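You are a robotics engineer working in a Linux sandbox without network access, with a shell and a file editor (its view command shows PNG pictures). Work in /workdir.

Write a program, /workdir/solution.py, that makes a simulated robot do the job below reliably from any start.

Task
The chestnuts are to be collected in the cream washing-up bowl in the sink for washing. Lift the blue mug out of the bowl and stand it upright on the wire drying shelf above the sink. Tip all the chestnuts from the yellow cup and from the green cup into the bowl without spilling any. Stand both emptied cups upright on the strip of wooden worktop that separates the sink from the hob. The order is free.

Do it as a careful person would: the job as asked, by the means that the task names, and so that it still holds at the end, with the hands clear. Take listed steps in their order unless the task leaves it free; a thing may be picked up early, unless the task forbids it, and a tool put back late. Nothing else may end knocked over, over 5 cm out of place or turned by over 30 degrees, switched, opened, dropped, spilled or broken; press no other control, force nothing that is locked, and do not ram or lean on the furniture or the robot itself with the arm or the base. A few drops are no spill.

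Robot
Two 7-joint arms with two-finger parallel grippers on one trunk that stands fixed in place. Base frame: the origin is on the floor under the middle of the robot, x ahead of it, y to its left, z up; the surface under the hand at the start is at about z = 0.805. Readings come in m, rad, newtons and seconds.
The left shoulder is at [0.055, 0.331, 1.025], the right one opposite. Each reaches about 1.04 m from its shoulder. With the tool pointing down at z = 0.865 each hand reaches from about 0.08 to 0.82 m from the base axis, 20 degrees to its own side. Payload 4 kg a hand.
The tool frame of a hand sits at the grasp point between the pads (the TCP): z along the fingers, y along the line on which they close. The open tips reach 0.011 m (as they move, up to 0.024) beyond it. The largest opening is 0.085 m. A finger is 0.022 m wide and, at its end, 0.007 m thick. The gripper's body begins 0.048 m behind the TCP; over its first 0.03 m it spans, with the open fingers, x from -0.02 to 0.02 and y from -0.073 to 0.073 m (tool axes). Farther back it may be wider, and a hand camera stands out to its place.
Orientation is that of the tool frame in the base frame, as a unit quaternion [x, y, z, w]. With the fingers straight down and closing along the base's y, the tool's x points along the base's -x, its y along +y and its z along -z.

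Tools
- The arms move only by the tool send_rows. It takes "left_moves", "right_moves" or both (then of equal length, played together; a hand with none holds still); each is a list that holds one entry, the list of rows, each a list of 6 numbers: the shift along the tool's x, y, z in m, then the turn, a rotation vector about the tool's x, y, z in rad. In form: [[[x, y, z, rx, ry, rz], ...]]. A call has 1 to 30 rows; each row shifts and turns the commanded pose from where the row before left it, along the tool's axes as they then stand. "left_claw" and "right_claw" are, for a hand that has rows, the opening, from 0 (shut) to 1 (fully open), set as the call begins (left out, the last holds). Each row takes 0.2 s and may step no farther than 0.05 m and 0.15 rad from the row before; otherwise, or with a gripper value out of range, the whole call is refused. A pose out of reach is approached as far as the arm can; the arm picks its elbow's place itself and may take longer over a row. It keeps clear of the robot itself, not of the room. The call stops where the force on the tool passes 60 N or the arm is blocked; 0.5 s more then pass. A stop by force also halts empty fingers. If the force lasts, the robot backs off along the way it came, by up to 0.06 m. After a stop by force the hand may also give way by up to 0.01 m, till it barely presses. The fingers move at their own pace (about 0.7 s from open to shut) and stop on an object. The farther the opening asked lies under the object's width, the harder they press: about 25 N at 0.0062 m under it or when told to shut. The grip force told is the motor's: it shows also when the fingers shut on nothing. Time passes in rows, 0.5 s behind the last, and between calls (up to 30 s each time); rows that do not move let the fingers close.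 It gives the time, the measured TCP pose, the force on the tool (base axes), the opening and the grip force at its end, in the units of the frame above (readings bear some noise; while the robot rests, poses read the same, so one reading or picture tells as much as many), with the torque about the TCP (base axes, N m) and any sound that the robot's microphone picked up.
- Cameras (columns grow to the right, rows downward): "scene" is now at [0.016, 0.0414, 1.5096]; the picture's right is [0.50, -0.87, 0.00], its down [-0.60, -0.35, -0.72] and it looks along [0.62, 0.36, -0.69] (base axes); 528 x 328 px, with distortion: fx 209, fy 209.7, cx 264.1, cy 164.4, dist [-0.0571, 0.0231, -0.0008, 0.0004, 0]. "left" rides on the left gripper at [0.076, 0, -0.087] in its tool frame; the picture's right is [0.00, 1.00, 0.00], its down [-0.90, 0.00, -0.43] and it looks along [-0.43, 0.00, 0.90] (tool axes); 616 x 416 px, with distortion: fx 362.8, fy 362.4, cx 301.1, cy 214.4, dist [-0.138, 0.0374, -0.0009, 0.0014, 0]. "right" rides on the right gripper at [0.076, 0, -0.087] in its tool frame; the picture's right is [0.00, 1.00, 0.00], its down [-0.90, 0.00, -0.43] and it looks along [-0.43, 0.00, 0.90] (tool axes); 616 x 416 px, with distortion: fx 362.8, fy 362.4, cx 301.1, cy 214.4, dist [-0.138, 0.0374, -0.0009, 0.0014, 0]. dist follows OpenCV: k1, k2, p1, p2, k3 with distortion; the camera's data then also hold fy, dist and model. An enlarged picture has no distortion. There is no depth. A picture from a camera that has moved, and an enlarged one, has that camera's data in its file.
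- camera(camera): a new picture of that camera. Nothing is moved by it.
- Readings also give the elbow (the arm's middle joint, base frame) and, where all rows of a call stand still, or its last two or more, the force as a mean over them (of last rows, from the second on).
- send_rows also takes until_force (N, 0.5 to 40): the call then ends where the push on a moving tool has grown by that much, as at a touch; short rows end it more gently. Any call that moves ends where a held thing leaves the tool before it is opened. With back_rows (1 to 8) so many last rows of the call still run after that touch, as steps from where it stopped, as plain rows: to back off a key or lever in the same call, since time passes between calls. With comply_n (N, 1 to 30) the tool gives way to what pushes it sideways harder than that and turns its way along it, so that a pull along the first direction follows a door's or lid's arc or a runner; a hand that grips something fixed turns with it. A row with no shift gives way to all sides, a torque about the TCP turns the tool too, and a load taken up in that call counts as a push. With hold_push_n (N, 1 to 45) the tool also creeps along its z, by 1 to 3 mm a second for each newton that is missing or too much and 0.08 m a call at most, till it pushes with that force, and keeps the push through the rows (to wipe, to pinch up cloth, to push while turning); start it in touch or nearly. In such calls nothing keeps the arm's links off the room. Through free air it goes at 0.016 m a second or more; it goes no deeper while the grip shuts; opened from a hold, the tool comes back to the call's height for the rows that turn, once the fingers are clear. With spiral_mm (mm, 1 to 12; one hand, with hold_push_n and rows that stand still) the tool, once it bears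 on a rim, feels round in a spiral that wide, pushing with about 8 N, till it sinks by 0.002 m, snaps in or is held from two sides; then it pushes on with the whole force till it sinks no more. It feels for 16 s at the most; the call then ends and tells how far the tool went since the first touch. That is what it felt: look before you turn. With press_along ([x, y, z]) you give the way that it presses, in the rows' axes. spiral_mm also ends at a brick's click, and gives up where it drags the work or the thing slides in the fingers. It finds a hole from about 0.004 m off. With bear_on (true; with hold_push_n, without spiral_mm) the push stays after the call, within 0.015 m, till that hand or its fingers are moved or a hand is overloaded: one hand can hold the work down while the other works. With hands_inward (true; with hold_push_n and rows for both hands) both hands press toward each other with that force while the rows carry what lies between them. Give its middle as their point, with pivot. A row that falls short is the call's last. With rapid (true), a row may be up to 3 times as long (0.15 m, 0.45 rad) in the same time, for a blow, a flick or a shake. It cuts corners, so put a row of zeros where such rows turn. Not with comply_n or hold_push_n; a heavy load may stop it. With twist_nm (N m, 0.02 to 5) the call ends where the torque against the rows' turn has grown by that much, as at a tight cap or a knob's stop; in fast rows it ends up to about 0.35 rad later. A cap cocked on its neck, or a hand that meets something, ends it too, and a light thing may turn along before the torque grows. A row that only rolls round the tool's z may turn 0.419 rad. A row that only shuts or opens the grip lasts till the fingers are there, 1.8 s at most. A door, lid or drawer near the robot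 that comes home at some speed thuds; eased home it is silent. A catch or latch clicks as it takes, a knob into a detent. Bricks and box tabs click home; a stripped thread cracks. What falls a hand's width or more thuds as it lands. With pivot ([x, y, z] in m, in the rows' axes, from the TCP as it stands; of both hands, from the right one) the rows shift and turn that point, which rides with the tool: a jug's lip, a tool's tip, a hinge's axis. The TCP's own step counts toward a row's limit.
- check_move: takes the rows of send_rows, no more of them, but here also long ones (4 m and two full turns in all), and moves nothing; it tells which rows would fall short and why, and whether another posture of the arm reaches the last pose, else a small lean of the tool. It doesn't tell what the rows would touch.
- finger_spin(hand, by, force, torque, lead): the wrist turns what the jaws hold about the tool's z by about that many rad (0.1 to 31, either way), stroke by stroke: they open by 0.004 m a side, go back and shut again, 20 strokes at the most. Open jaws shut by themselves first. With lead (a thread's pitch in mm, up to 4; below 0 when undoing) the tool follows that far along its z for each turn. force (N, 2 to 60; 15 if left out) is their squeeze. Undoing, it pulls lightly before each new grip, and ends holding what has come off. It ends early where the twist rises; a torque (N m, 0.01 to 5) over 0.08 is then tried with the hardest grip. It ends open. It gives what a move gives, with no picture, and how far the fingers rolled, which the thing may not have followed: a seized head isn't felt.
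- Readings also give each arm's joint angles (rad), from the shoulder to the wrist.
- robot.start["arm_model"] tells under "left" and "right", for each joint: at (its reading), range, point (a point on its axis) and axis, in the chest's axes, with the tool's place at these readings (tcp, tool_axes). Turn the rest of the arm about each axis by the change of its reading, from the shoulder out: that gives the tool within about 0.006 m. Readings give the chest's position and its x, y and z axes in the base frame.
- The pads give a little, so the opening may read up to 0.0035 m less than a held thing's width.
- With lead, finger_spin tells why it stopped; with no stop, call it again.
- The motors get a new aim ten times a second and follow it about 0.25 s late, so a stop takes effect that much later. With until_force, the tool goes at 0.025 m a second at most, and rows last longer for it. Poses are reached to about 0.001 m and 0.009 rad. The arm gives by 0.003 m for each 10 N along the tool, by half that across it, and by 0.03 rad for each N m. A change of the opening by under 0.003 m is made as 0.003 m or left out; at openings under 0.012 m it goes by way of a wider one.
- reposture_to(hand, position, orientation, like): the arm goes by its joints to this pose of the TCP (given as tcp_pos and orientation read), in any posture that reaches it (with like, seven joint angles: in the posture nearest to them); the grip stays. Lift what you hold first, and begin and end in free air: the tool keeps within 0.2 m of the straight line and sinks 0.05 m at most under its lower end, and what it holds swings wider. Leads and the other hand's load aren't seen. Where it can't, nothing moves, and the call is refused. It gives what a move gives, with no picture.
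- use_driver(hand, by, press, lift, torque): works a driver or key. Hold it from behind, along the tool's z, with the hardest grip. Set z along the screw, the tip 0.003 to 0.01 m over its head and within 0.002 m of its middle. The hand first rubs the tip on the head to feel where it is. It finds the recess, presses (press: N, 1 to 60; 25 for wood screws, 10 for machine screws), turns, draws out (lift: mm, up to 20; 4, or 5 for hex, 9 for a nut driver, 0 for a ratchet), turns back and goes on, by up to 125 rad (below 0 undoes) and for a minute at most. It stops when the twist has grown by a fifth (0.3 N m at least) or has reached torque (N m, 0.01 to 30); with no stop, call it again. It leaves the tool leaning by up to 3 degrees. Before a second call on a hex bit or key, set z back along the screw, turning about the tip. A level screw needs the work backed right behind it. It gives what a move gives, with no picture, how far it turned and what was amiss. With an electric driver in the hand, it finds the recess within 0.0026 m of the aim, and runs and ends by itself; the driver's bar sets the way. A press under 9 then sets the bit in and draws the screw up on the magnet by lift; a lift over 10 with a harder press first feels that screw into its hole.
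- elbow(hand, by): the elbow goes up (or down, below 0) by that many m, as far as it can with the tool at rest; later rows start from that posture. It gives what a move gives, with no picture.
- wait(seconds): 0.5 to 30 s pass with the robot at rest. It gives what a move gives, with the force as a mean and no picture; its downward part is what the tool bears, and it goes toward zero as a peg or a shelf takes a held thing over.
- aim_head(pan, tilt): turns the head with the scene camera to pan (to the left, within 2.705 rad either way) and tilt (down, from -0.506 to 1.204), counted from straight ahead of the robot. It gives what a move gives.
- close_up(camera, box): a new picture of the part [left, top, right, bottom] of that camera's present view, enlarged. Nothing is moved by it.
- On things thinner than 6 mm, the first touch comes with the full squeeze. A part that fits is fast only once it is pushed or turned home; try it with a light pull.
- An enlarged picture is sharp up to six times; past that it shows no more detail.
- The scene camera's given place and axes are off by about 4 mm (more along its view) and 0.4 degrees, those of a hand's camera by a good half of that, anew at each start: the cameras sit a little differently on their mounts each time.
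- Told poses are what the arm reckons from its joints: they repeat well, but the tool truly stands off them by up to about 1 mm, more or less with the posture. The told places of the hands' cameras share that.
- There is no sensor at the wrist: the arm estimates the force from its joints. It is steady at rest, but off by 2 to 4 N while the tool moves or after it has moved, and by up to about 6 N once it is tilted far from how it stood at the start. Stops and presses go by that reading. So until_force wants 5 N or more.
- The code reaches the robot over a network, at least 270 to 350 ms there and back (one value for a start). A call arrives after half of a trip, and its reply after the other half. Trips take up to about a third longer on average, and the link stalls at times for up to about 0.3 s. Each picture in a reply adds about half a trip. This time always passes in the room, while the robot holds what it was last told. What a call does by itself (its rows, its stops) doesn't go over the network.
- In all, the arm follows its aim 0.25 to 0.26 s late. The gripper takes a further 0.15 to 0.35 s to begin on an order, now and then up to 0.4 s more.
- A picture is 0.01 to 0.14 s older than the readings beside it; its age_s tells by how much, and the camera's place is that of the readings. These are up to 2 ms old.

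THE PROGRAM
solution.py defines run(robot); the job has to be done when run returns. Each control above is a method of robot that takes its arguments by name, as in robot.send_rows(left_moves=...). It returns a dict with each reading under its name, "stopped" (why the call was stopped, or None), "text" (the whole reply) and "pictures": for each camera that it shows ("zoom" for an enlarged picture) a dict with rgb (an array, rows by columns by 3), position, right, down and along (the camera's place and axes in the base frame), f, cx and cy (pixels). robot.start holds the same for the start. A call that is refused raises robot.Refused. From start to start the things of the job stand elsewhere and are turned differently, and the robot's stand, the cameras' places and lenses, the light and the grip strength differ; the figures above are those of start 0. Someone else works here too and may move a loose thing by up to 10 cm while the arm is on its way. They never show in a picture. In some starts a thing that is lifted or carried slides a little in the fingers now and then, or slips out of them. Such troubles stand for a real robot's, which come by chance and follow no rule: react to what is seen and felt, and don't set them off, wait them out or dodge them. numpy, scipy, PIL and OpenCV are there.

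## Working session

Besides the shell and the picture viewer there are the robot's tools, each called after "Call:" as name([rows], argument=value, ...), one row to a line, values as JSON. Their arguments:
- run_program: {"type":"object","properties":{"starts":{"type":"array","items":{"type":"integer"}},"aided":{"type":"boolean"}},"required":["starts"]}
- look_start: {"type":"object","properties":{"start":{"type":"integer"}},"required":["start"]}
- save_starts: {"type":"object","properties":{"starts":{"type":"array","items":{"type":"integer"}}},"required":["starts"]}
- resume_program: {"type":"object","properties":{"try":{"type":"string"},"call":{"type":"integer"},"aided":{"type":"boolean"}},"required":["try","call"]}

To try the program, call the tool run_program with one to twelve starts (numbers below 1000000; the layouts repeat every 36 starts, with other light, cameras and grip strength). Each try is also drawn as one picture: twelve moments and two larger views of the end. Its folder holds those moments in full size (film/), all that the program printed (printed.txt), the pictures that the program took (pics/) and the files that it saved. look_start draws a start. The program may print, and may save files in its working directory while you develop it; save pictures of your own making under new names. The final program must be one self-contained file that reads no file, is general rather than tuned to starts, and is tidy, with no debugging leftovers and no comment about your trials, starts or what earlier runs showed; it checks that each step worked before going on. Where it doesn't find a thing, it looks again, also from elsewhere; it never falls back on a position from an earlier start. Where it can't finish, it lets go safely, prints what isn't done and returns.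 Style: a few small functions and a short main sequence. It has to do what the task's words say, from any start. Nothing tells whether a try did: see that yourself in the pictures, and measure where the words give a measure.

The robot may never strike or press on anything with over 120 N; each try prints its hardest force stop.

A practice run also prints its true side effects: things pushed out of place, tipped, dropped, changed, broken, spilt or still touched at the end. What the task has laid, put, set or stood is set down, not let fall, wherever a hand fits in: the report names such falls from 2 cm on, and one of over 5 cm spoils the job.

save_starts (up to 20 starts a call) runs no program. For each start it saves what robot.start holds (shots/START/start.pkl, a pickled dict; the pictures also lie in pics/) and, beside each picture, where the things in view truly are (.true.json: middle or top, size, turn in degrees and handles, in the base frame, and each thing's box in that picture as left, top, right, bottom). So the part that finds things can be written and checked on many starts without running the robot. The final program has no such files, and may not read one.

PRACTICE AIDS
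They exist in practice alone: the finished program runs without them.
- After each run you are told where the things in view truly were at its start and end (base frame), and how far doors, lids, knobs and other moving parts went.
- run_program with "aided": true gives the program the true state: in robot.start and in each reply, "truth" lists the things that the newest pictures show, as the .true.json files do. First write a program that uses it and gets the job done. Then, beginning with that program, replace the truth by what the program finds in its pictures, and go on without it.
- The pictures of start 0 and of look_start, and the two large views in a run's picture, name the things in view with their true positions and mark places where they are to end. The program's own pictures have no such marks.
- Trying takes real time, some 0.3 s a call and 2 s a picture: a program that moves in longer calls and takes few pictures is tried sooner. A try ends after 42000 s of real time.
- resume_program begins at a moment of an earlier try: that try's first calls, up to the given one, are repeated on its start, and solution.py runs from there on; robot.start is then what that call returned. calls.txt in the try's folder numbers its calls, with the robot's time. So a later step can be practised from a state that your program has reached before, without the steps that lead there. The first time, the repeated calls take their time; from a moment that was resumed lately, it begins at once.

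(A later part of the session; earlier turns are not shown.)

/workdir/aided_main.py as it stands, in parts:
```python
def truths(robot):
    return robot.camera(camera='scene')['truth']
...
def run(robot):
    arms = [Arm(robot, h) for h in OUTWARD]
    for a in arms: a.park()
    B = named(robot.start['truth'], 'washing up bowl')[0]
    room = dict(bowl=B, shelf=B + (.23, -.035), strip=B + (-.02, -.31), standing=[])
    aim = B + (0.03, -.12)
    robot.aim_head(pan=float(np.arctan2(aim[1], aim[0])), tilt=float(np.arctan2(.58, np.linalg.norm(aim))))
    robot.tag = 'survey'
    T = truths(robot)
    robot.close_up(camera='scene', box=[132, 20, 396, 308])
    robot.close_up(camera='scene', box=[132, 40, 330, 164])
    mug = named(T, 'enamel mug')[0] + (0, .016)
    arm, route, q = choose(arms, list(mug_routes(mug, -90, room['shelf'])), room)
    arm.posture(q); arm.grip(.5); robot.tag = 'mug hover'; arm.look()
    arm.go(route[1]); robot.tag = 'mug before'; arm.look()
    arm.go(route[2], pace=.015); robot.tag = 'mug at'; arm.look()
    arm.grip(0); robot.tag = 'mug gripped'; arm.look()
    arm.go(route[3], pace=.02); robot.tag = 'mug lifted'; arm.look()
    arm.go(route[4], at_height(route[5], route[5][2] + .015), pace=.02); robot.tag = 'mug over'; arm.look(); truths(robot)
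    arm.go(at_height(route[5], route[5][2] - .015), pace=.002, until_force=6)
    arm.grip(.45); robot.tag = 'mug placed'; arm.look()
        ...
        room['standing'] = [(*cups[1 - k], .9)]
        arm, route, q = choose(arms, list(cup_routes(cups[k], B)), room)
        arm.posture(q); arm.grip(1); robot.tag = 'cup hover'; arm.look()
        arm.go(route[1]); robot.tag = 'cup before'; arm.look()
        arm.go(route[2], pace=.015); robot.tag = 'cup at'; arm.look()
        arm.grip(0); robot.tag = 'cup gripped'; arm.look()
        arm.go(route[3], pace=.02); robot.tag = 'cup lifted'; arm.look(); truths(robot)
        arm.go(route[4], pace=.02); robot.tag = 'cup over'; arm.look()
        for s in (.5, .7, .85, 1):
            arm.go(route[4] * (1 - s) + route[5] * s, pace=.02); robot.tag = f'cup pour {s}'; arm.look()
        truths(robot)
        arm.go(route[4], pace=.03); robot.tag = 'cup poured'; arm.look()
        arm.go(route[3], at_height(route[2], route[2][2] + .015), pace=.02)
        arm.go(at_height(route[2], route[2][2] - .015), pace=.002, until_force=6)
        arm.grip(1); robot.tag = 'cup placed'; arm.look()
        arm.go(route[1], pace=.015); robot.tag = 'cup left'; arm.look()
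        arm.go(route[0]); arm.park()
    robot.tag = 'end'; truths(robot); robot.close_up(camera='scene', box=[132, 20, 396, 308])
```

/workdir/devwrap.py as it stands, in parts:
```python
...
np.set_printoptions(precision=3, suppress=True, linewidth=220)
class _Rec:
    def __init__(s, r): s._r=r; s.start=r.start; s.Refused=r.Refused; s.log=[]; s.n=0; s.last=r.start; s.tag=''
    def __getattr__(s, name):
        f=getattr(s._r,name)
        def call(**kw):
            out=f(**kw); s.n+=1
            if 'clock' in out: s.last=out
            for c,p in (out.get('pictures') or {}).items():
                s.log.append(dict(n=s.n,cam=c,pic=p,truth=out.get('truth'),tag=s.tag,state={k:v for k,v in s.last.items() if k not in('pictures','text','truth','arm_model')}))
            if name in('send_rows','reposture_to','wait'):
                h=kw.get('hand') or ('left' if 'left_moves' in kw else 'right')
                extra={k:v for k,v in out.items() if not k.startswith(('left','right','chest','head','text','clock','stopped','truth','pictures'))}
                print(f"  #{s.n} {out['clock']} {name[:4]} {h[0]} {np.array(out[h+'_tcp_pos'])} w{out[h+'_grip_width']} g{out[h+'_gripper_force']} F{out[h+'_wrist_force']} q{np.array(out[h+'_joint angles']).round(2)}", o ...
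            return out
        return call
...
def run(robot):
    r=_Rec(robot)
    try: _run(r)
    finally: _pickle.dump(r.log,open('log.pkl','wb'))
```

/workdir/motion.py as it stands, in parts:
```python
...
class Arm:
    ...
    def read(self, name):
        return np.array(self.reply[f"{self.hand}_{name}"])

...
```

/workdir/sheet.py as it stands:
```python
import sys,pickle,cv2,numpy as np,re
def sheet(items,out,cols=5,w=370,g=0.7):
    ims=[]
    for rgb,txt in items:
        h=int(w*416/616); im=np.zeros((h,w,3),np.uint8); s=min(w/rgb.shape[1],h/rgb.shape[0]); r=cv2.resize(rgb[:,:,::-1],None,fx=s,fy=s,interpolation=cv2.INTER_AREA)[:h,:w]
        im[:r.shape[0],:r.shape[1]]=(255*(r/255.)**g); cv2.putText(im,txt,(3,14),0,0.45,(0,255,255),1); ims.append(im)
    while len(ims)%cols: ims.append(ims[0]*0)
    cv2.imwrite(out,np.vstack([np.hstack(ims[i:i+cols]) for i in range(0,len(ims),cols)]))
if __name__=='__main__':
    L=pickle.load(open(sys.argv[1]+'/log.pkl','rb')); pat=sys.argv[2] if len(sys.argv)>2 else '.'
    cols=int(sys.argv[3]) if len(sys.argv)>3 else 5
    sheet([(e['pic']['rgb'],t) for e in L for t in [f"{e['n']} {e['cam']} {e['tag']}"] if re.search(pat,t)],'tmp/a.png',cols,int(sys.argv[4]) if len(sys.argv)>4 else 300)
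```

Call:
run_program(starts=[1], aided=true)

```text
start 1: the program ran to its end; ended at 203 s after 98 calls; force stops 0; side effects: none; picture: runs/005_start1/film.png
truly, at the start (base frame, m): enamel mug middle [0.62, 0.125, 0.879], turned -90.0 degrees; plastic cup middle [0.441, -0.166, 0.85], turned -117.0 degrees; washing up bowl middle [0.62, 0.14, 0.903], turned -90.0 degrees; worktop next to the sink top [0.6, -0.17, 0.8], turned -90.0 degrees; plastic cup middle [0.591, -0.21, 0.85], turned 88.0 degrees; dish cloth middle [0.473, 0.126, 0.931], its own corners [[0.468, 0.224, 0.883], [0.465, 0.035, 0.874], [0.482, 0.029, 0.909], [0.477, 0.215, 0.9]], 15% lying open
truly, at the end (base frame, m): enamel mug middle [0.829, 0.156, 1.078], turned -48.0 degrees; drying shelf top [0.85, 0.105, 1.038], turned -90.0 degrees; plastic cup middle [0.441, -0.165, 0.85], turned -117.0 degrees; washing up bowl middle [0.62, 0.14, 0.903], turned -90.0 degrees; worktop next to the sink top [0.6, -0.17, 0.8], turned -90.0 degrees; plastic cup middle [0.591, -0.211, 0.85], turned 87.0 degrees; brass tap spout middle [0.484, 0.63, 1.133], turned to 3.0 degrees (shut -15.0, open 45.0); brass tap hot handle middle [0.41, 0.724, 0.997], turned to 0.0 degrees (shut 0.0, open 120.0); brass tap cold handle middle [0.548, 0.724, 0.997], turned to 0.0 degrees (shut 0.0, open 120.0)
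truly, parts that move: brass tap spout turns from -15 (shut) to 45 (open) degrees: 3 at the start, 3 to 3 on the way, 3 at the end; brass tap hot handle turns from 0 (shut) to 120 (open) degrees: 0 at the start, 0 to 0 on the way, 0 at the end; brass tap cold handle turns from 0 (shut) to 120 (open) degrees: 0 at the start, 0 to 0 on the way, 0 at the end; sink rail drying shelf turns from 0 (shut) to 88 (open) degrees: -0 at the start, -0 to -0 on the way, -0 at the end; sink rail drying rack slides from -30 (shut) to 0 (open) mm: 0 at the start, 0 to 0 on the way, -0 at the end; sink rail caddy slides from -90 (shut) to 40 (open) mm: -0 at the start, -0 to -0 on the way, -0 at the end; sink rail grater hook slides from -10 (shut) to 10 (open) mm: 0 at the start, 0 to 0 on the way, 0 at the end; air fryer power key slides from 0 (shut) to 2 (open) mm: -0 at the start, -0 to -0 on the way, -0 at the end
5, 0.16, 1.06, 90.0, 78.0, 155.0] [-1.08  0.88 -1.42  1.4  -0.06  1.13  1.27]
  #63 137.5 repo r [ 0.572 -0.283  1.13 ] w0.0853 g0.1 F[0.9, 1.9, 4.5] q[-1.08  0.87 -1.4   1.4  -0.08  1.13  1.28]  
  #64 138.5 send r [ 0.572 -0.283  1.129] w0.0853 g0.0 F[0.9, 1.8, 4.5] q[-1.08  0.87 -1.4   1.4  -0.08  1.13  1.28]  
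  #66 141.2 send r [ 0.572 -0.281  0.921] w0.0853 g0.1 F[0.9, 1.5, 5.0] q[-1.05  1.17 -1.22  1.66  0.07  0.78  1.51]  
  #68 143.8 send r [ 0.592 -0.211  0.873] w0.0853 g0.1 F[-0.3, 0.4, 5.3] q[-0.89  1.24 -1.16  1.71  0.09  0.57  1.49]  
  #70 146.4 send r [ 0.591 -0.211  0.873] w0.0712 g39.0 F[-0.1, 0.4, 5.4] q[-0.89  1.24 -1.16  1.71  0.09  0.56  1.49]  
  #72 150.1 send r [ 0.592 -0.21   1.08 ] w0.0712 g39.6 F[-0.5, 0.8, 2.9] q[-0.94  0.91 -1.34  1.52 -0.06  0.9   1.27]  
  #75 155.7 send r [0.605 0.16  1.08 ] w0.0712 g40.1 F[0.3, -0.2, 2.7] q[-0.01  0.98 -1.09  1.06  0.02  0.83  1.05]  
  #77 162.0 send r [0.606 0.16  1.07 ] w0.0712 g39.3 F[-0.2, 1.8, 3.7] q[-0.07  1.   -0.98  1.2  -0.45  0.69  0.14]  
  #79 165.4 send r [0.604 0.161 1.067] w0.0712 g39.6 F[-0.3, 0.4, 3.5] q[-0.07  1.   -0.93  1.25 -0.65  0.68 -0.23]  
  #81 168.3 send r [0.605 0.16  1.064] w0.0712 g38.7 F[1.1, 2.7, 3.6] q[-0.08  1.02 -0.91  1.28 -0.79  0.68 -0.48]  
  #83 171.2 send r [0.605 0.16  1.059] w0.0712 g38.2 F[1.9, 3.4, 4.1] q[-0.08  1.04 -0.88  1.3  -0.92  0.7  -0.76]  
  #86 179.1 send r [0.605 0.16  1.078] w0.0712 g38.6 F[2.2, 0.9, 4.0] q[-0.03  0.98 -1.08  1.09 -0.06  0.78  0.87]  
  #87 180.6 send r [0.605 0.16  1.08 ] w0.0712 g38.4 F[1.3, 0.4, 3.4] q[-0.02  0.99 -1.1   1.06  0.02  0.82  1.05]  
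  #89 187.6 send r [ 0.592 -0.211  0.888] w0.0712 g38.1 F[0.9, 1.3, 2.0] q[-0.9   1.21 -1.17  1.7   0.09  0.59  1.47]  
  #90 190.6 send r [ 0.591 -0.211  0.873] w0.0712 g38.5 F[1.6, -0.6, 5.4] q[-0.89  1.23 -1.16  1.71  0.1   0.56  1.48] stopped in row 11 (right hand): the force on the tool changed by as much as was asked; the commanded pose now lies on the row's line, as far along as the tool got 
  #91 192.2 send r [ 0.591 -0.211  0.873] w0.0853 g0.1 F[1.5, -0.6, 5.1] q[-0.89  1.23 -1.16  1.71  0.1   0.56  1.48]  
  #93 194.7 send r [ 0.571 -0.283  0.921] w0.0853 g0.0 F[1.4, 0.5, 3.3] q[-1.06  1.18 -1.23  1.68  0.08  0.76  1.5 ]  
  #95 197.5 send r [ 0.572 -0.283  1.131] w0.0853 g0.1 F[1.6, 1.4, 3.1] q[-1.08  0.87 -1.4   1.39 -0.08  1.14  1.29]  
  #96 202.2 repo r [ 0.315 -0.724  1.34 ] w0.0853 g0.1 F[2.3, -0.8, 2.1] q[-0.98 -0.2   0.02  1.5   0.01  0.91 -0.01]
```

```bash
cd /workdir; head -24 runs/005_start1/printed.txt | cut -c1-260; python3 sheet.py runs/005_start1 . 7 265
```

```text
  #1 8.2 repo l [0.314 0.724 1.339] w0.0853 g0.0 F[-0.3, 0.8, 1.8] q[-0.95 -0.2   0.04  1.5   0.03  0.9  -0.02]  
  #2 16.9 repo r [ 0.315 -0.724  1.339] w0.0853 g0.1 F[2.8, -0.4, 0.7] q[-0.93 -0.2   0.05  1.5   0.03  0.9  -0.02]  
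left 432 score 1.08 min 1.61 [0.646, 0.167, 0.901, -45.0, 33.0, 0.0] [0.82, 0.202, 1.1, 0.0, 33.0, 0.0] [-0.62  0.46 -1.03  1.38  0.13  0.99  0.49]
right 21 score -0.04 min 0.56 [0.584, 0.151, 0.901, 75.0, 41.0, 0.0] [0.802, 0.077, 1.1, 30.0, 41.0, 0.0] [ 0.6   0.49  0.25  1.2  -0.75  1.09  1.13]
  #7 24.2 repo l [0.612 0.201 1.13 ] w0.0853 g0.0 F[-1.4, 1.6, 0.6] q[-0.62  0.46 -1.02  1.38  0.12  0.99  0.5 ]  
  #8 26.0 send l [0.612 0.202 1.13 ] w0.0425 g0.1 F[-1.3, 1.7, 0.6] q[-0.62  0.46 -1.02  1.38  0.12  0.99  0.5 ]  
  #10 28.6 send l [0.611 0.202 0.976] w0.0425 g0.0 F[-1.6, 1.8, 0.8] q[-0.58  0.6  -0.92  1.72  0.24  0.55  0.48]  
  #12 31.2 send l [0.646 0.167 0.901] w0.0425 g0.0 F[-0.6, 1.0, 1.1] q[-0.36  0.74 -0.74  1.69  0.32  0.4   0.4 ]  
  #14 33.5 send l [0.646 0.167 0.902] w0.01 g39.5 F[-0.9, 0.8, 3.5] q[-0.37  0.74 -0.74  1.69  0.32  0.41  0.4 ]  
  #16 37.3 send l [0.645 0.168 1.139] w0.01 g39.8 F[-0.6, 1.4, -1.8] q[-0.43  0.52 -0.92  1.23  0.18  1.04  0.43]  
  #18 41.6 send l [0.82  0.202 1.116] w0.01 g40.0 F[-0.4, 1.9, -1.4] q[ 0.1   0.8  -0.39  0.62  0.48  1.2  -0.35]  
  #21 45.7 send l [0.819 0.203 1.101] w0.01 g39.2 F[-0.4, 2.1, 1.1] q[ 0.08  0.79 -0.39  0.7   0.47  1.14 -0.36] stopped in row 11 (left hand): the force on the tool changed by as much as was asked; the commanded pose now lies on the row's line, as far along a
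  #22 47.4 send l [0.82  0.202 1.101] w0.0385 g0.1 F[-0.4, 1.6, 0.3] q[ 0.08  0.8  -0.39  0.69  0.47  1.14 -0.36]  
  #24 50.0 send l [0.776 0.202 1.168] w0.0385 g0.1 F[-1.1, 2.4, 0.3] q[ 0.09  0.68 -0.4   0.69  0.44  1.26 -0.35]  
  #26 54.2 repo l [0.314 0.725 1.339] w0.0385 g0.1 F[-0.5, 2.1, -0.1] q[-0.95 -0.2   0.04  1.5   0.02  0.9  -0.02]  
left 1932 score -0.28 min 0.44 [0.441, -0.166, 0.872, 0.0, 45.0, 0.0] [0.618, 0.125, 1.06, -50.0, 90.0, 155.0] [ 1.24  0.5  -0.22  1.24  0.9   1.38 -1.6 ]
right 1584 score 1.62 min 1.88 [0.441, -0.166, 0.872, 90.0, 57.0, 0.0] [0.605, 0.16, 1.06, 90.0, 78.0, 155.0] [-1.22  0.71 -1.39  1.64 -0.31  1.26  1.58]
  #28 62.8 repo r [ 0.442 -0.241  1.13 ] w0.0853 g0.0 F[0.4, 2.6, 2.1] q[-1.22  0.71 -1.39  1.64 -0.31  1.26  1.57]  
  #29 63.8 send r [ 0.442 -0.241  1.13 ] w0.0853 g0.1 F[0.4, 2.4, 2.0] q[-1.22  0.71 -1.39  1.64 -0.31  1.26  1.57]  
  #31 66.7 send r [ 0.441 -0.24   0.921] w0.0853 g0.1 F[0.6, 0.0, 5.5] q[-1.1   1.04 -1.14  1.92 -0.11  0.83  1.81]  
  #33 69.2 send r [ 0.441 -0.166  0.871] w0.0853 g0.0 F[-1.1, -0.7, 4.9] q[-0.92  1.12 -1.09  2.03 -0.1   0.54  1.79]  
  #35 72.0 send r [ 0.441 -0.166  0.872] w0.07 g39.9 F[-1.3, -0.9, 4.9] q[-0.92  1.12 -1.09  2.02 -0.1   0.54  1.79]  
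  #37 75.5 send r [ 0.442 -0.167  1.08 ] w0.07 g39.7 F[0.8, 0.2, 1.1] q[-1.08  0.74 -1.38  1.81 -0.31  0.97  1.56]  
  #40 81.1 send r [0.602 0.161 1.081] w0.07 g39.7 F[1.7, 0.3, 2.0] q[ 0.02  0.93 -0.95  1.06 -0.17  0.84  1.16]  
```

View /workdir/tmp/a.png

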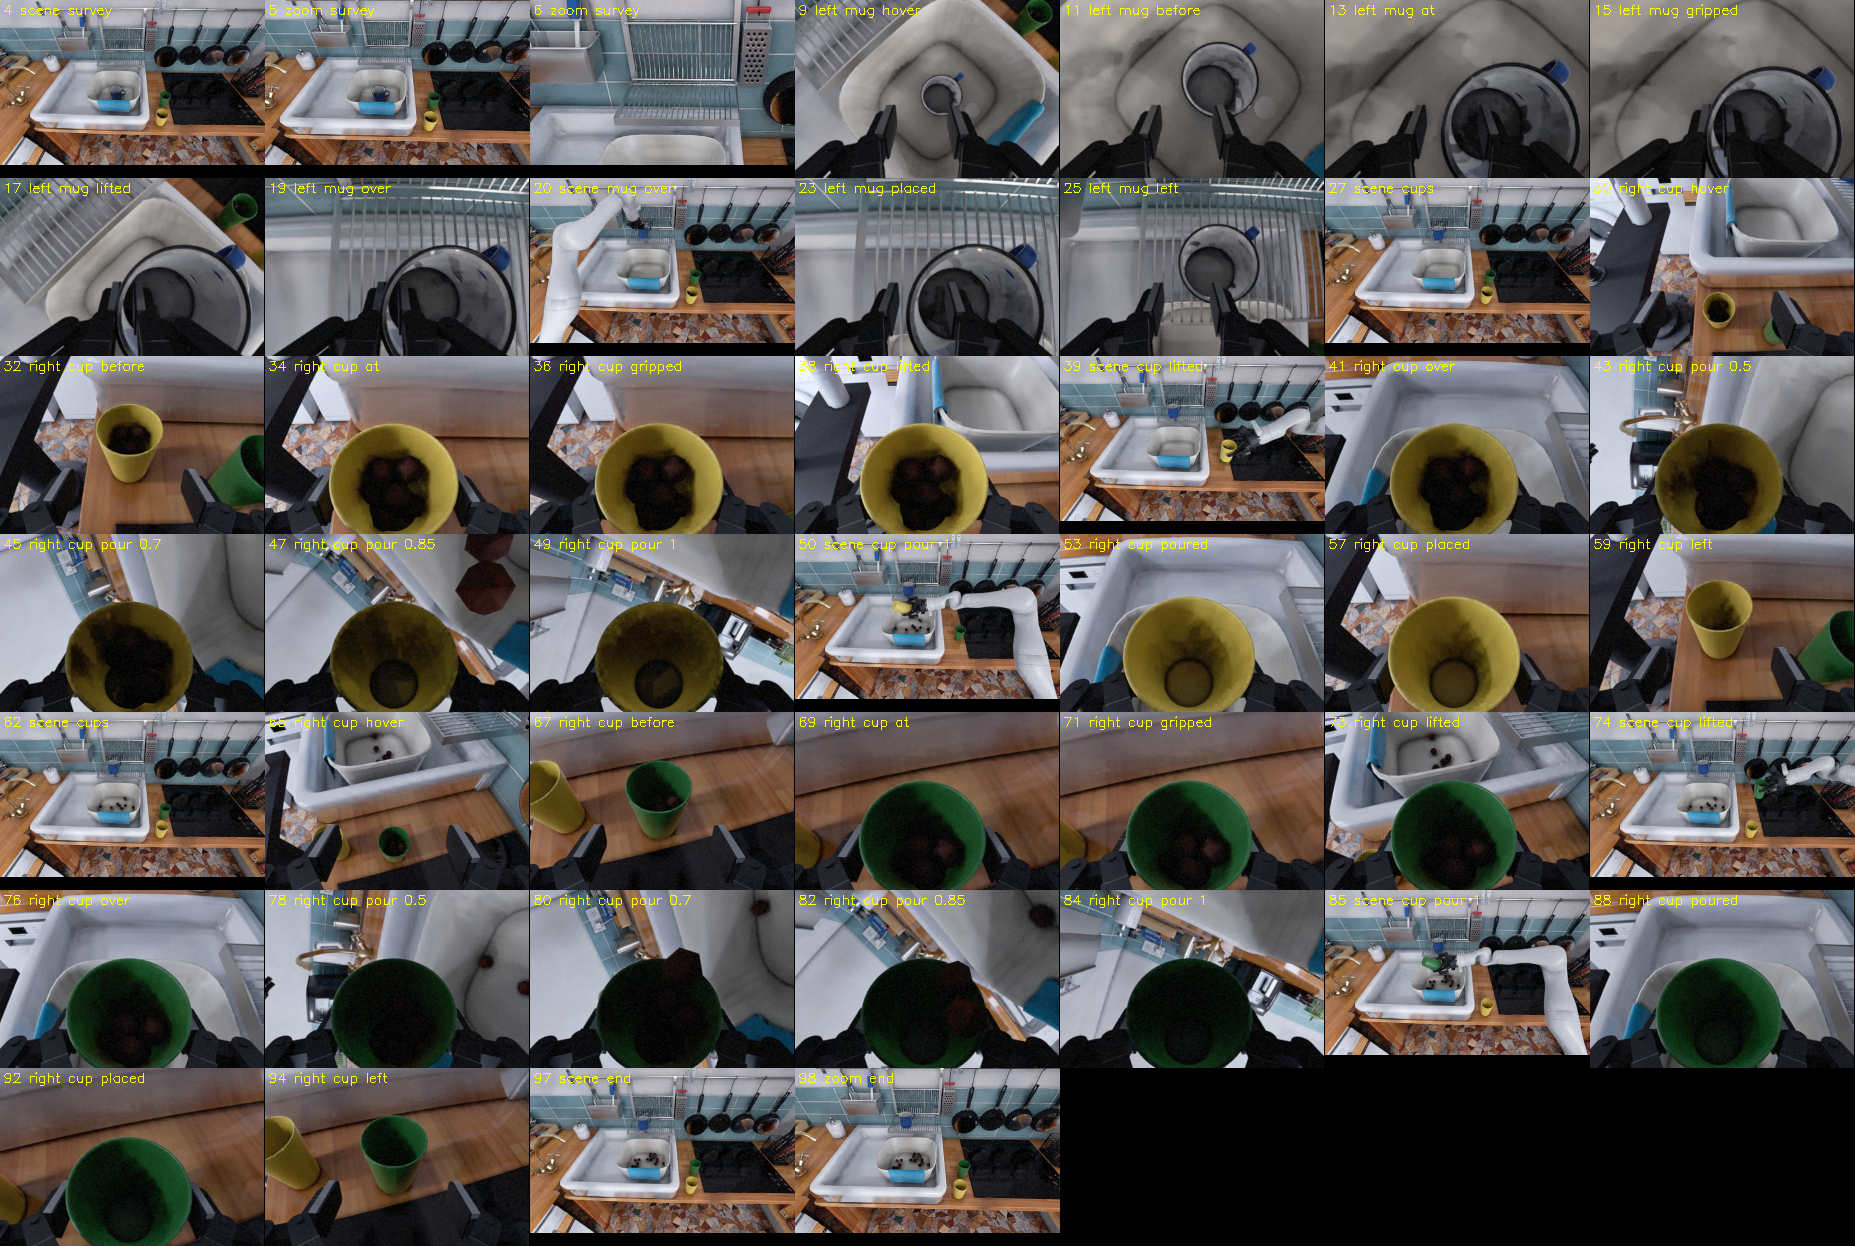

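```bash
cd /workdir; python3 - <<'E'
s=open('devwrap.py').read()
s=s.replace("class _Rec:","_trace=[]\n_print=print\ndef print(*a, **k):\n    _trace.append(' '.join(map(str,a)))\nclass _Rec:")
s=s.replace("    finally: _pickle.dump(r.log,open('log.pkl','wb'))","    finally:\n        _pickle.dump(r.log,open('log.pkl','wb')); open('trace.txt','w').write('\\n'.join(_trace)+'\\n')")
s=s.replace("out['stopped'] or ''","(out['stopped'] or '')[:130]")
open('devwrap.py','w').write(s)
s=open('aided_main.py').read()
s=s.replace("(.5, .7, .85, 1)","(.8, 1)").replace("    robot.close_up(camera='scene', box=[132, 20, 396, 308])\n    robot.close_up(camera='scene', box=[132, 40, 330, 164])\n","    robot.close_up(camera='scene', box=[132, 40, 330, 164])\n    robot.close_up(camera='scene', box=[164, 110, 364, 240])\n").replace("truths(robot); robot.close_up(camera='scene', box=[132, 20, 396, 308])","truths(robot); robot.close_up(camera='scene', box=[132, 60, 380, 240])")
open('aided_main.py','w').write(s)
E
cat motion.py aided_main.py devwrap.py > solution.py; python3 -c "import solution"
```

```text
(no output)
```

Call:
run_program(starts=[0,3,4,6,13,20,26,32], aided=true)

```text
start 0: the program ran to its end; ended at 201 s after 92 calls; force stops 0; side effects: none; picture: runs/006_start0/film.png
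truly, at the start (base frame, m): enamel mug middle [0.47, 0.475, 0.879], turned -90.0 degrees; drying shelf top [0.7, 0.455, 1.038], turned -90.0 degrees; plastic cup middle [0.286, 0.221, 0.85], turned -2.0 degrees; washing up bowl middle [0.47, 0.49, 0.903], turned -90.0 degrees; worktop next to the sink top [0.45, 0.18, 0.8], turned -90.0 degrees; plastic cup middle [0.415, 0.157, 0.85], turned -3.0 degrees; dish cloth middle [0.323, 0.476, 0.931], its own corners [[0.318, 0.574, 0.883], [0.315, 0.385, 0.874], [0.332, 0.379, 0.909], [0.327, 0.565, 0.9]], 15% lying open
truly, at the end (base frame, m): enamel mug middle [0.684, 0.391, 1.078], turned -16.0 degrees; drying shelf top [0.7, 0.455, 1.038], turned -90.0 degrees; plastic cup middle [0.286, 0.221, 0.85], turned -2.0 degrees; washing up bowl middle [0.47, 0.49, 0.903], turned -90.0 degrees; worktop next to the sink top [0.45, 0.18, 0.8], turned -90.0 degrees; plastic cup middle [0.415, 0.157, 0.85], turned -3.0 degrees; nook window handle middle [0.487, -0.808, 1.439], turned to 0.0 degrees (shut 0.0, open 90.0); lid middle [0.378, -0.799, 1.024], turned -105.0 degrees; brass tap spout middle [0.334, 0.98, 1.133], turned to 3.0 degrees (shut -15.0, open 45.0); nook window middle [0.1, -0.875, 1.559], turned to 0.0 degrees (shut 0.0, open 70.0); shutter crank middle [0.617, -0.811, 1.554], turned to -0.0 degrees (shut 0.0, open 2880.0); whisk middle [0.534, -0.63, 0.937], turned -90.0 degrees; pepper grinder head middle [0.425, -0.728, 0.914], turned to -0.0 degrees (shut 0.0, open 360.0)
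truly, parts that move: brass tap spout turns from -15 (shut) to 45 (open) degrees: 3 at the start, 3 to 3 on the way, 3 at the end; sink rail drying shelf turns from 0 (shut) to 88 (open) degrees: -0 at the start, -0 to -0 on the way, -0 at the end; sink rail drying rack slides from -30 (shut) to 0 (open) mm: 0 at the start, 0 to 0 on the way, -0 at the end; sink rail caddy slides from -90 (shut) to 40 (open) mm: -0 at the start, -0 to -0 on the way, -0 at the end; sink rail grater hook slides from -10 (shut) to 10 (open) mm: 0 at the start, 0 to 0 on the way, 0 at the end; pan rail first hook slides from -40 (shut) to 40 (open) mm: 0 at the start, 0 to 0 on the way, 0 at the end; pan rail second hook slides from -40 (shut) to 40 (open) mm: -0 at the start, -0 to -0 on the way, -0 at the end; nook window handle turns from 0 (shut) to 90 (open) degrees: 0 at the start, 0 to 0 on the way, 0 at the end

start 3: the program ran to its end; ended at 209 s after 92 calls; force stops 0; side effects: none; picture: runs/006_start3/film.png
truly, at the start (base frame, m): enamel mug middle [0.47, 0.275, 0.879], turned -90.0 degrees; drying shelf top [0.7, 0.255, 1.038], turned -90.0 degrees; plastic cup middle [0.49, -0.01, 0.85], turned -21.0 degrees; washing up bowl middle [0.47, 0.29, 0.903], turned -90.0 degrees; worktop next to the sink top [0.45, -0.02, 0.8], turned -90.0 degrees; plastic cup middle [0.636, 0.028, 0.85], turned -36.0 degrees; dish cloth middle [0.323, 0.276, 0.931], its own corners [[0.318, 0.374, 0.883], [0.315, 0.185, 0.874], [0.332, 0.179, 0.909], [0.327, 0.365, 0.9]], 15% lying open; sink rail drying shelf middle [0.685, 0.255, 1.036], turned to -0.0 degrees (shut 0.0, open 88.0); pan rail first hook middle [0.809, -0.118, 1.279], slid to 0.0 (shut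 -0.04, open 0.04); box grater middle [0.8, 0.033, 1.161], turned -90.0 degrees
truly, at the end (base frame, m): enamel mug middle [0.684, 0.338, 1.078], turned -16.0 degrees; drying shelf top [0.7, 0.281, 1.038], turned -90.0 degrees; plastic cup middle [0.491, -0.01, 0.85], turned -22.0 degrees; washing up bowl middle [0.47, 0.29, 0.903], turned -90.0 degrees; worktop next to the sink top [0.45, -0.02, 0.8], turned -90.0 degrees; plastic cup middle [0.638, -0.004, 0.85], turned -38.0 degrees; brass tap spout middle [0.334, 0.78, 1.133], turned to 3.0 degrees (shut -15.0, open 45.0); brass tap hot handle middle [0.26, 0.874, 0.997], turned to 0.0 degrees (shut 0.0, open 120.0); brass tap cold handle middle [0.398, 0.874, 0.997], turned to 0.0 degrees (shut 0.0, open 120.0); lid middle [0.378, -0.999, 1.024], turned -105.0 degrees; whisk middle [0.534, -0.83, 0.937], turned -90.0 degrees
truly, parts that move: sink rail drying shelf turns from 0 (shut) to 88 (open) degrees: -0 at the start, -0 to -0 on the way, -0 at the end; pan rail first hook slides from -40 (shut) to 40 (open) mm: 0 at the start, 0 to 0 on the way, 0 at the end; brass tap spout turns from -15 (shut) to 45 (open) degrees: 3 at the start, 3 to 3 on the way, 3 at the end; brass tap hot handle turns from 0 (shut) to 120 (open) degrees: 0 at the start, 0 to 0 on the way, 0 at the end; brass tap cold handle turns from 0 (shut) to 120 (open) degrees: 0 at the start, 0 to 0 on the way, 0 at the end; sink rail drying rack slides from -30 (shut) to 0 (open) mm: 0 at the start, -25.7 to 0 on the way, -25.7 at the end; sink rail caddy slides from -90 (shut) to 40 (open) mm: -0 at the start, -0 to -0 on the way, -0 at the end; sink rail grater hook slides from -10 (shut) to 10 (open) mm: 0 at the start, 0 to 0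 on the way, 0 at the end

start 4: the program ran to its end; ended at 208 s after 93 calls; force stops 0; side effects: none; picture: runs/006_start4/film.png
truly, at the start (base frame, m): enamel mug middle [0.47, 0.175, 0.879], turned -90.0 degrees; drying shelf top [0.7, 0.155, 1.038], turned -90.0 degrees; plastic cup middle [0.281, -0.171, 0.85], turned 71.0 degrees; washing up bowl middle [0.47, 0.19, 0.903], turned -90.0 degrees; worktop next to the sink top [0.45, -0.12, 0.8], turned -90.0 degrees; plastic cup middle [0.488, -0.105, 0.85], turned 48.0 degrees; dish cloth middle [0.323, 0.176, 0.931], its own corners [[0.318, 0.274, 0.883], [0.315, 0.085, 0.874], [0.332, 0.079, 0.909], [0.327, 0.265, 0.9]], 15% lying open; sink rail drying shelf middle [0.685, 0.155, 1.036], turned to -0.0 degrees (shut 0.0, open 88.0)
truly, at the end (base frame, m): enamel mug middle [0.684, 0.207, 1.078], turned -41.0 degrees; drying shelf top [0.7, 0.155, 1.038], turned -90.0 degrees; plastic cup middle [0.28, -0.169, 0.85], turned 76.0 degrees; washing up bowl middle [0.47, 0.19, 0.903], turned -90.0 degrees; worktop next to the sink top [0.45, -0.12, 0.8], turned -90.0 degrees; plastic cup middle [0.488, -0.104, 0.85], turned 39.0 degrees; brass tap spout middle [0.334, 0.68, 1.133], turned to 3.0 degrees (shut -15.0, open 45.0); brass tap cold handle middle [0.398, 0.774, 0.997], turned to 0.0 degrees (shut 0.0, open 120.0)
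truly, parts that move: sink rail drying shelf turns from 0 (shut) to 88 (open) degrees: -0 at the start, -0 to -0 on the way, -0 at the end; brass tap spout turns from -15 (shut) to 45 (open) degrees: 3 at the start, 3 to 3 on the way, 3 at the end; brass tap cold handle turns from 0 (shut) to 120 (open) degrees: 0 at the start, 0 to 0 on the way, 0 at the end; sink rail drying rack slides from -30 (shut) to 0 (open) mm: 0 at the start, 0 to 0 on the way, -0 at the end; sink rail caddy slides from -90 (shut) to 40 (open) mm: -0 at the start, -0 to -0 on the way, -0 at the end; sink rail grater hook slides from -10 (shut) to 10 (open) mm: 0 at the start, 0 to 0 on the way, 0 at the end; brass tap hot handle turns from 0 (shut) to 120 (open) degrees: 0 at the start, 0 to 0 on the way, 0 at the end; pan rail first hook slides from -40 (shut) to 40 (open) mm: 0 at the start, 0 to 0 on the way, 0 at the end

start 6: the program ran to its end; ended at 201 s after 92 calls; force stops 0; side effects: none; picture: runs/006_start6/film.png
truly, at the start (base frame, m): enamel mug middle [0.62, 0.125, 0.879], turned -90.0 degrees; drying shelf top [0.85, 0.105, 1.038], turned -90.0 degrees; plastic cup middle [0.58, -0.176, 0.85], turned 21.0 degrees; washing up bowl middle [0.62, 0.14, 0.903], turned -90.0 degrees; worktop next to the sink top [0.6, -0.17, 0.8], turned -90.0 degrees; plastic cup middle [0.7, -0.186, 0.85], turned -66.0 degrees; dish cloth middle [0.472, 0.126, 0.931], its own corners [[0.468, 0.225, 0.883], [0.465, 0.035, 0.874], [0.482, 0.029, 0.909], [0.477, 0.215, 0.9]], 15% lying open
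truly, at the end (base frame, m): enamel mug middle [0.842, 0.163, 1.078], turned -19.0 degrees; drying shelf top [0.85, 0.105, 1.038], turned -90.0 degrees; plastic cup middle [0.581, -0.174, 0.85], turned 17.0 degrees; washing up bowl middle [0.62, 0.14, 0.903], turned -90.0 degrees; plastic cup middle [0.701, -0.187, 0.85], turned -66.0 degrees; brass tap spout middle [0.484, 0.63, 1.133], turned to 3.0 degrees (shut -15.0, open 45.0); brass tap hot handle middle [0.41, 0.724, 0.997], turned to 0.0 degrees (shut 0.0, open 120.0); brass tap cold handle middle [0.548, 0.724, 0.997], turned to 0.0 degrees (shut 0.0, open 120.0)
truly, parts that move: brass tap spout turns from -15 (shut) to 45 (open) degrees: 3 at the start, 3 to 3 on the way, 3 at the end; brass tap hot handle turns from 0 (shut) to 120 (open) degrees: 0 at the start, 0 to 0 on the way, 0 at the end; brass tap cold handle turns from 0 (shut) to 120 (open) degrees: 0 at the start, 0 to 0 on the way, 0 at the end; sink rail drying shelf turns from 0 (shut) to 88 (open) degrees: -0 at the start, -0 to -0 on the way, -0 at the end; sink rail drying rack slides from -30 (shut) to 0 (open) mm: 0 at the start, 0 to 0 on the way, -0 at the end; sink rail caddy slides from -90 (shut) to 40 (open) mm: -0 at the start, -0 to -0 on the way, -0 at the end; sink rail grater hook slides from -10 (shut) to 10 (open) mm: 0 at the start, 0 to 0 on the way, 0 at the end; pan rail first hook slides from -40 (shut) to 40 (open) mm: 0 at the start, 0 to 0 on the way, 0 at the end

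start 13: the program ran to its end; ended at 199 s after 92 calls; force stops 0; side effects: plastic beaker tipped; picture: runs/006_start13/film.png
truly, at the start (base frame, m): enamel mug middle [0.57, 0.475, 0.879], turned -90.0 degrees; drying shelf top [0.8, 0.455, 1.038], turned -90.0 degrees; plastic cup middle [0.473, 0.223, 0.85], turned 149.0 degrees; washing up bowl middle [0.57, 0.49, 0.903], turned -90.0 degrees; worktop next to the sink top [0.55, 0.18, 0.8], turned -90.0 degrees; plastic cup middle [0.732, 0.177, 0.85], turned -103.0 degrees; dish cloth middle [0.423, 0.476, 0.931], its own corners [[0.418, 0.574, 0.883], [0.415, 0.385, 0.874], [0.432, 0.379, 0.909], [0.427, 0.565, 0.9]], 15% lying open
truly, at the end (base frame, m): enamel mug middle [0.783, 0.393, 1.078], turned -17.0 degrees; plastic cup middle [0.472, 0.225, 0.85], turned 149.0 degrees; washing up bowl middle [0.57, 0.49, 0.903], turned -90.0 degrees; worktop next to the sink top [0.55, 0.18, 0.8], turned -90.0 degrees; plastic cup middle [0.746, 0.204, 0.833], turned -76.0 degrees; nook window middle [0.2, -0.875, 1.559], turned to 0.0 degrees (shut 0.0, open 70.0); brass tap spout middle [0.434, 0.98, 1.133], turned to 3.0 degrees (shut -15.0, open 45.0); lid middle [0.478, -0.799, 1.024], turned -105.0 degrees; roller shutter curtain middle [0.2, -1.075, 1.57], slid to -0.0 (shut 0.0, open 1.05)
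truly, parts that move: brass tap spout turns from -15 (shut) to 45 (open) degrees: 3 at the start, 3 to 3 on the way, 3 at the end; sink rail drying shelf turns from 0 (shut) to 88 (open) degrees: -0 at the start, -0 to -0 on the way, -0 at the end; sink rail drying rack slides from -30 (shut) to 0 (open) mm: 0 at the start, 0 to 0 on the way, -0 at the end; sink rail caddy slides from -90 (shut) to 40 (open) mm: -0 at the start, -0 to -0 on the way, -0 at the end; sink rail grater hook slides from -10 (shut) to 10 (open) mm: 0 at the start, 0 to 0 on the way, 0 at the end; pan rail first hook slides from -40 (shut) to 40 (open) mm: 0 at the start, 0 to 0 on the way, 0 at the end; pan rail second hook slides from -40 (shut) to 40 (open) mm: -0 at the start, -0 to -0 on the way, -0 at the end; nook window turns from 0 (shut) to 70 (open) degrees: 0 at the start, 0 to 0 on the way, 0 at the end

start 20: the program ran to its end; ended at 197 s after 92 calls; force stops 0; side effects: plastic beaker tipped; picture: runs/006_start20/film.png
truly, at the start (base frame, m): enamel mug middle [0.52, 0.525, 0.879], turned -90.0 degrees; drying shelf top [0.75, 0.505, 1.038], turned -90.0 degrees; plastic cup middle [0.455, 0.275, 0.85], turned 110.0 degrees; washing up bowl middle [0.52, 0.54, 0.903], turned -90.0 degrees; worktop next to the sink top [0.5, 0.23, 0.8], turned -90.0 degrees; plastic cup middle [0.68, 0.265, 0.85], turned 7.0 degrees; dish cloth middle [0.373, 0.526, 0.931], its own corners [[0.368, 0.624, 0.883], [0.365, 0.435, 0.874], [0.382, 0.429, 0.909], [0.377, 0.615, 0.9]], 15% lying open
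truly, at the end (base frame, m): enamel mug middle [0.734, 0.443, 1.078], turned -16.0 degrees; plastic cup middle [0.454, 0.278, 0.85], turned 114.0 degrees; washing up bowl middle [0.52, 0.54, 0.903], turned -90.0 degrees; worktop next to the sink top [0.5, 0.23, 0.8], turned -90.0 degrees; plastic cup middle [0.68, 0.233, 0.833], turned -8.0 degrees; nook window middle [0.15, -0.825, 1.559], turned to 0.0 degrees (shut 0.0, open 70.0); lid middle [0.428, -0.749, 1.024], turned -105.0 degrees; brass tap spout middle [0.384, 1.03, 1.133], turned to 3.0 degrees (shut -15.0, open 45.0); roller shutter curtain middle [0.15, -1.025, 1.57], slid to -0.0 (shut 0.0, open 1.05); shutter crank middle [0.667, -0.761, 1.554], turned to -0.0 degrees (shut 0.0, open 2880.0)
truly, parts that move: brass tap spout turns from -15 (shut) to 45 (open) degrees: 3 at the start, 3 to 3 on the way, 3 at the end; sink rail drying shelf turns from 0 (shut) to 88 (open) degrees: -0 at the start, -0 to -0 on the way, -0 at the end; sink rail drying rack slides from -30 (shut) to 0 (open) mm: 0 at the start, -0.4 to 0 on the way, -0.4 at the end; sink rail caddy slides from -90 (shut) to 40 (open) mm: -0 at the start, -0 to -0 on the way, -0 at the end; sink rail grater hook slides from -10 (shut) to 10 (open) mm: 0 at the start, 0 to 0 on the way, 0 at the end; pan rail first hook slides from -40 (shut) to 40 (open) mm: 0 at the start, 0 to 0 on the way, 0 at the end; pan rail second hook slides from -40 (shut) to 40 (open) mm: -0 at the start, -0 to -0 on the way, -0 at the end; nook window turns from 0 (shut) to 70 (open) degrees: 0 at the start, 0 to 0 on the way, 0 at the end

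start 26: the program ran to its end; ended at 204 s after 94 calls; force stops 0; side effects: none; picture: runs/006_start26/film.png
truly, at the start (base frame, m): enamel mug middle [0.67, 0.125, 0.879], turned -90.0 degrees; drying shelf top [0.9, 0.105, 1.038], turned -90.0 degrees; plastic cup middle [0.468, -0.226, 0.85], turned -6.0 degrees; washing up bowl middle [0.67, 0.14, 0.903], turned -90.0 degrees; worktop next to the sink top [0.65, -0.17, 0.8], turned -90.0 degrees; plastic cup middle [0.846, -0.212, 0.85], turned 94.0 degrees; dish cloth middle [0.523, 0.126, 0.931], its own corners [[0.518, 0.224, 0.883], [0.515, 0.035, 0.874], [0.532, 0.029, 0.909], [0.527, 0.215, 0.9]], 15% lying open
truly, at the end (base frame, m): enamel mug middle [0.874, 0.159, 1.078], turned -62.0 degrees; drying shelf top [0.9, 0.105, 1.038], turned -90.0 degrees; plastic cup middle [0.468, -0.226, 0.85], turned -7.0 degrees; washing up bowl middle [0.67, 0.14, 0.903], turned -90.0 degrees; worktop next to the sink top [0.65, -0.17, 0.8], turned -90.0 degrees; plastic cup middle [0.822, -0.24, 0.853], turned 97.0 degrees; brass tap spout middle [0.534, 0.63, 1.133], turned to 3.0 degrees (shut -15.0, open 45.0); brass tap hot handle middle [0.46, 0.724, 0.997], turned to 0.0 degrees (shut 0.0, open 120.0); brass tap cold handle middle [0.598, 0.724, 0.997], turned to 0.0 degrees (shut 0.0, open 120.0)
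truly, parts that move: brass tap spout turns from -15 (shut) to 45 (open) degrees: 3 at the start, 3 to 3 on the way, 3 at the end; brass tap hot handle turns from 0 (shut) to 120 (open) degrees: 0 at the start, 0 to 0 on the way, 0 at the end; brass tap cold handle turns from 0 (shut) to 120 (open) degrees: 0 at the start, 0 to 0 on the way, 0 at the end; sink rail drying shelf turns from 0 (shut) to 88 (open) degrees: -0 at the start, -0 to -0 on the way, -0 at the end; sink rail drying rack slides from -30 (shut) to 0 (open) mm: 0 at the start, -0.4 to 0 on the way, -0.4 at the end; sink rail caddy slides from -90 (shut) to 40 (open) mm: -0 at the start, -0 to -0 on the way, -0 at the end; sink rail grater hook slides from -10 (shut) to 10 (open) mm: 0 at the start, 0 to 0 on the way, 0 at the end; air fryer power key slides from 0 (shut) to 2 (open) mm: -0 at the start, -0 to -0 on the way, -0 at the end

start 32: the program ran to its end; ended at 199 s after 92 calls; force stops 0; side effects: none; picture: runs/006_start32/film.png
truly, at the start (base frame, m): enamel mug middle [0.57, 0.175, 0.879], turned -90.0 degrees; plastic cup middle [0.433, -0.148, 0.85], turned -142.0 degrees; washing up bowl middle [0.57, 0.19, 0.903], turned -90.0 degrees; worktop next to the sink top [0.55, -0.12, 0.8], turned -90.0 degrees; plastic cup middle [0.544, -0.07, 0.85], turned 108.0 degrees; dish cloth middle [0.423, 0.176, 0.931], its own corners [[0.418, 0.274, 0.883], [0.415, 0.085, 0.874], [0.432, 0.079, 0.909], [0.427, 0.265, 0.9]], 15% lying open
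truly, at the end (base frame, m): enamel mug middle [0.778, 0.206, 1.078], turned -48.0 degrees; drying shelf top [0.8, 0.155, 1.038], turned -90.0 degrees; plastic cup middle [0.433, -0.147, 0.85], turned -142.0 degrees; washing up bowl middle [0.57, 0.19, 0.903], turned -90.0 degrees; worktop next to the sink top [0.55, -0.12, 0.8], turned -90.0 degrees; plastic cup middle [0.545, -0.07, 0.85], turned 108.0 degrees; brass tap spout middle [0.434, 0.68, 1.133], turned to 3.0 degrees (shut -15.0, open 45.0); brass tap hot handle middle [0.36, 0.774, 0.997], turned to 0.0 degrees (shut 0.0, open 120.0); brass tap cold handle middle [0.498, 0.774, 0.997], turned to 0.0 degrees (shut 0.0, open 120.0)
truly, parts that move: brass tap spout turns from -15 (shut) to 45 (open) degrees: 3 at the start, 3 to 3 on the way, 3 at the end; brass tap hot handle turns from 0 (shut) to 120 (open) degrees: 0 at the start, 0 to 0 on the way, 0 at the end; brass tap cold handle turns from 0 (shut) to 120 (open) degrees: 0 at the start, 0 to 0 on the way, 0 at the end; sink rail drying shelf turns from 0 (shut) to 88 (open) degrees: -0 at the start, -0 to -0 on the way, -0 at the end; sink rail drying rack slides from -30 (shut) to 0 (open) mm: 0 at the start, 0 to 0 on the way, -0 at the end; sink rail caddy slides from -90 (shut) to 40 (open) mm: -0 at the start, -0 to -0 on the way, -0 at the end; sink rail grater hook slides from -10 (shut) to 10 (open) mm: 0 at the start, 0 to 0 on the way, 0 at the end; pan rail first hook slides from -40 (shut) to 40 (open) mm: 0 at the start, 0 to 0 on the way, 0 at the end
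```

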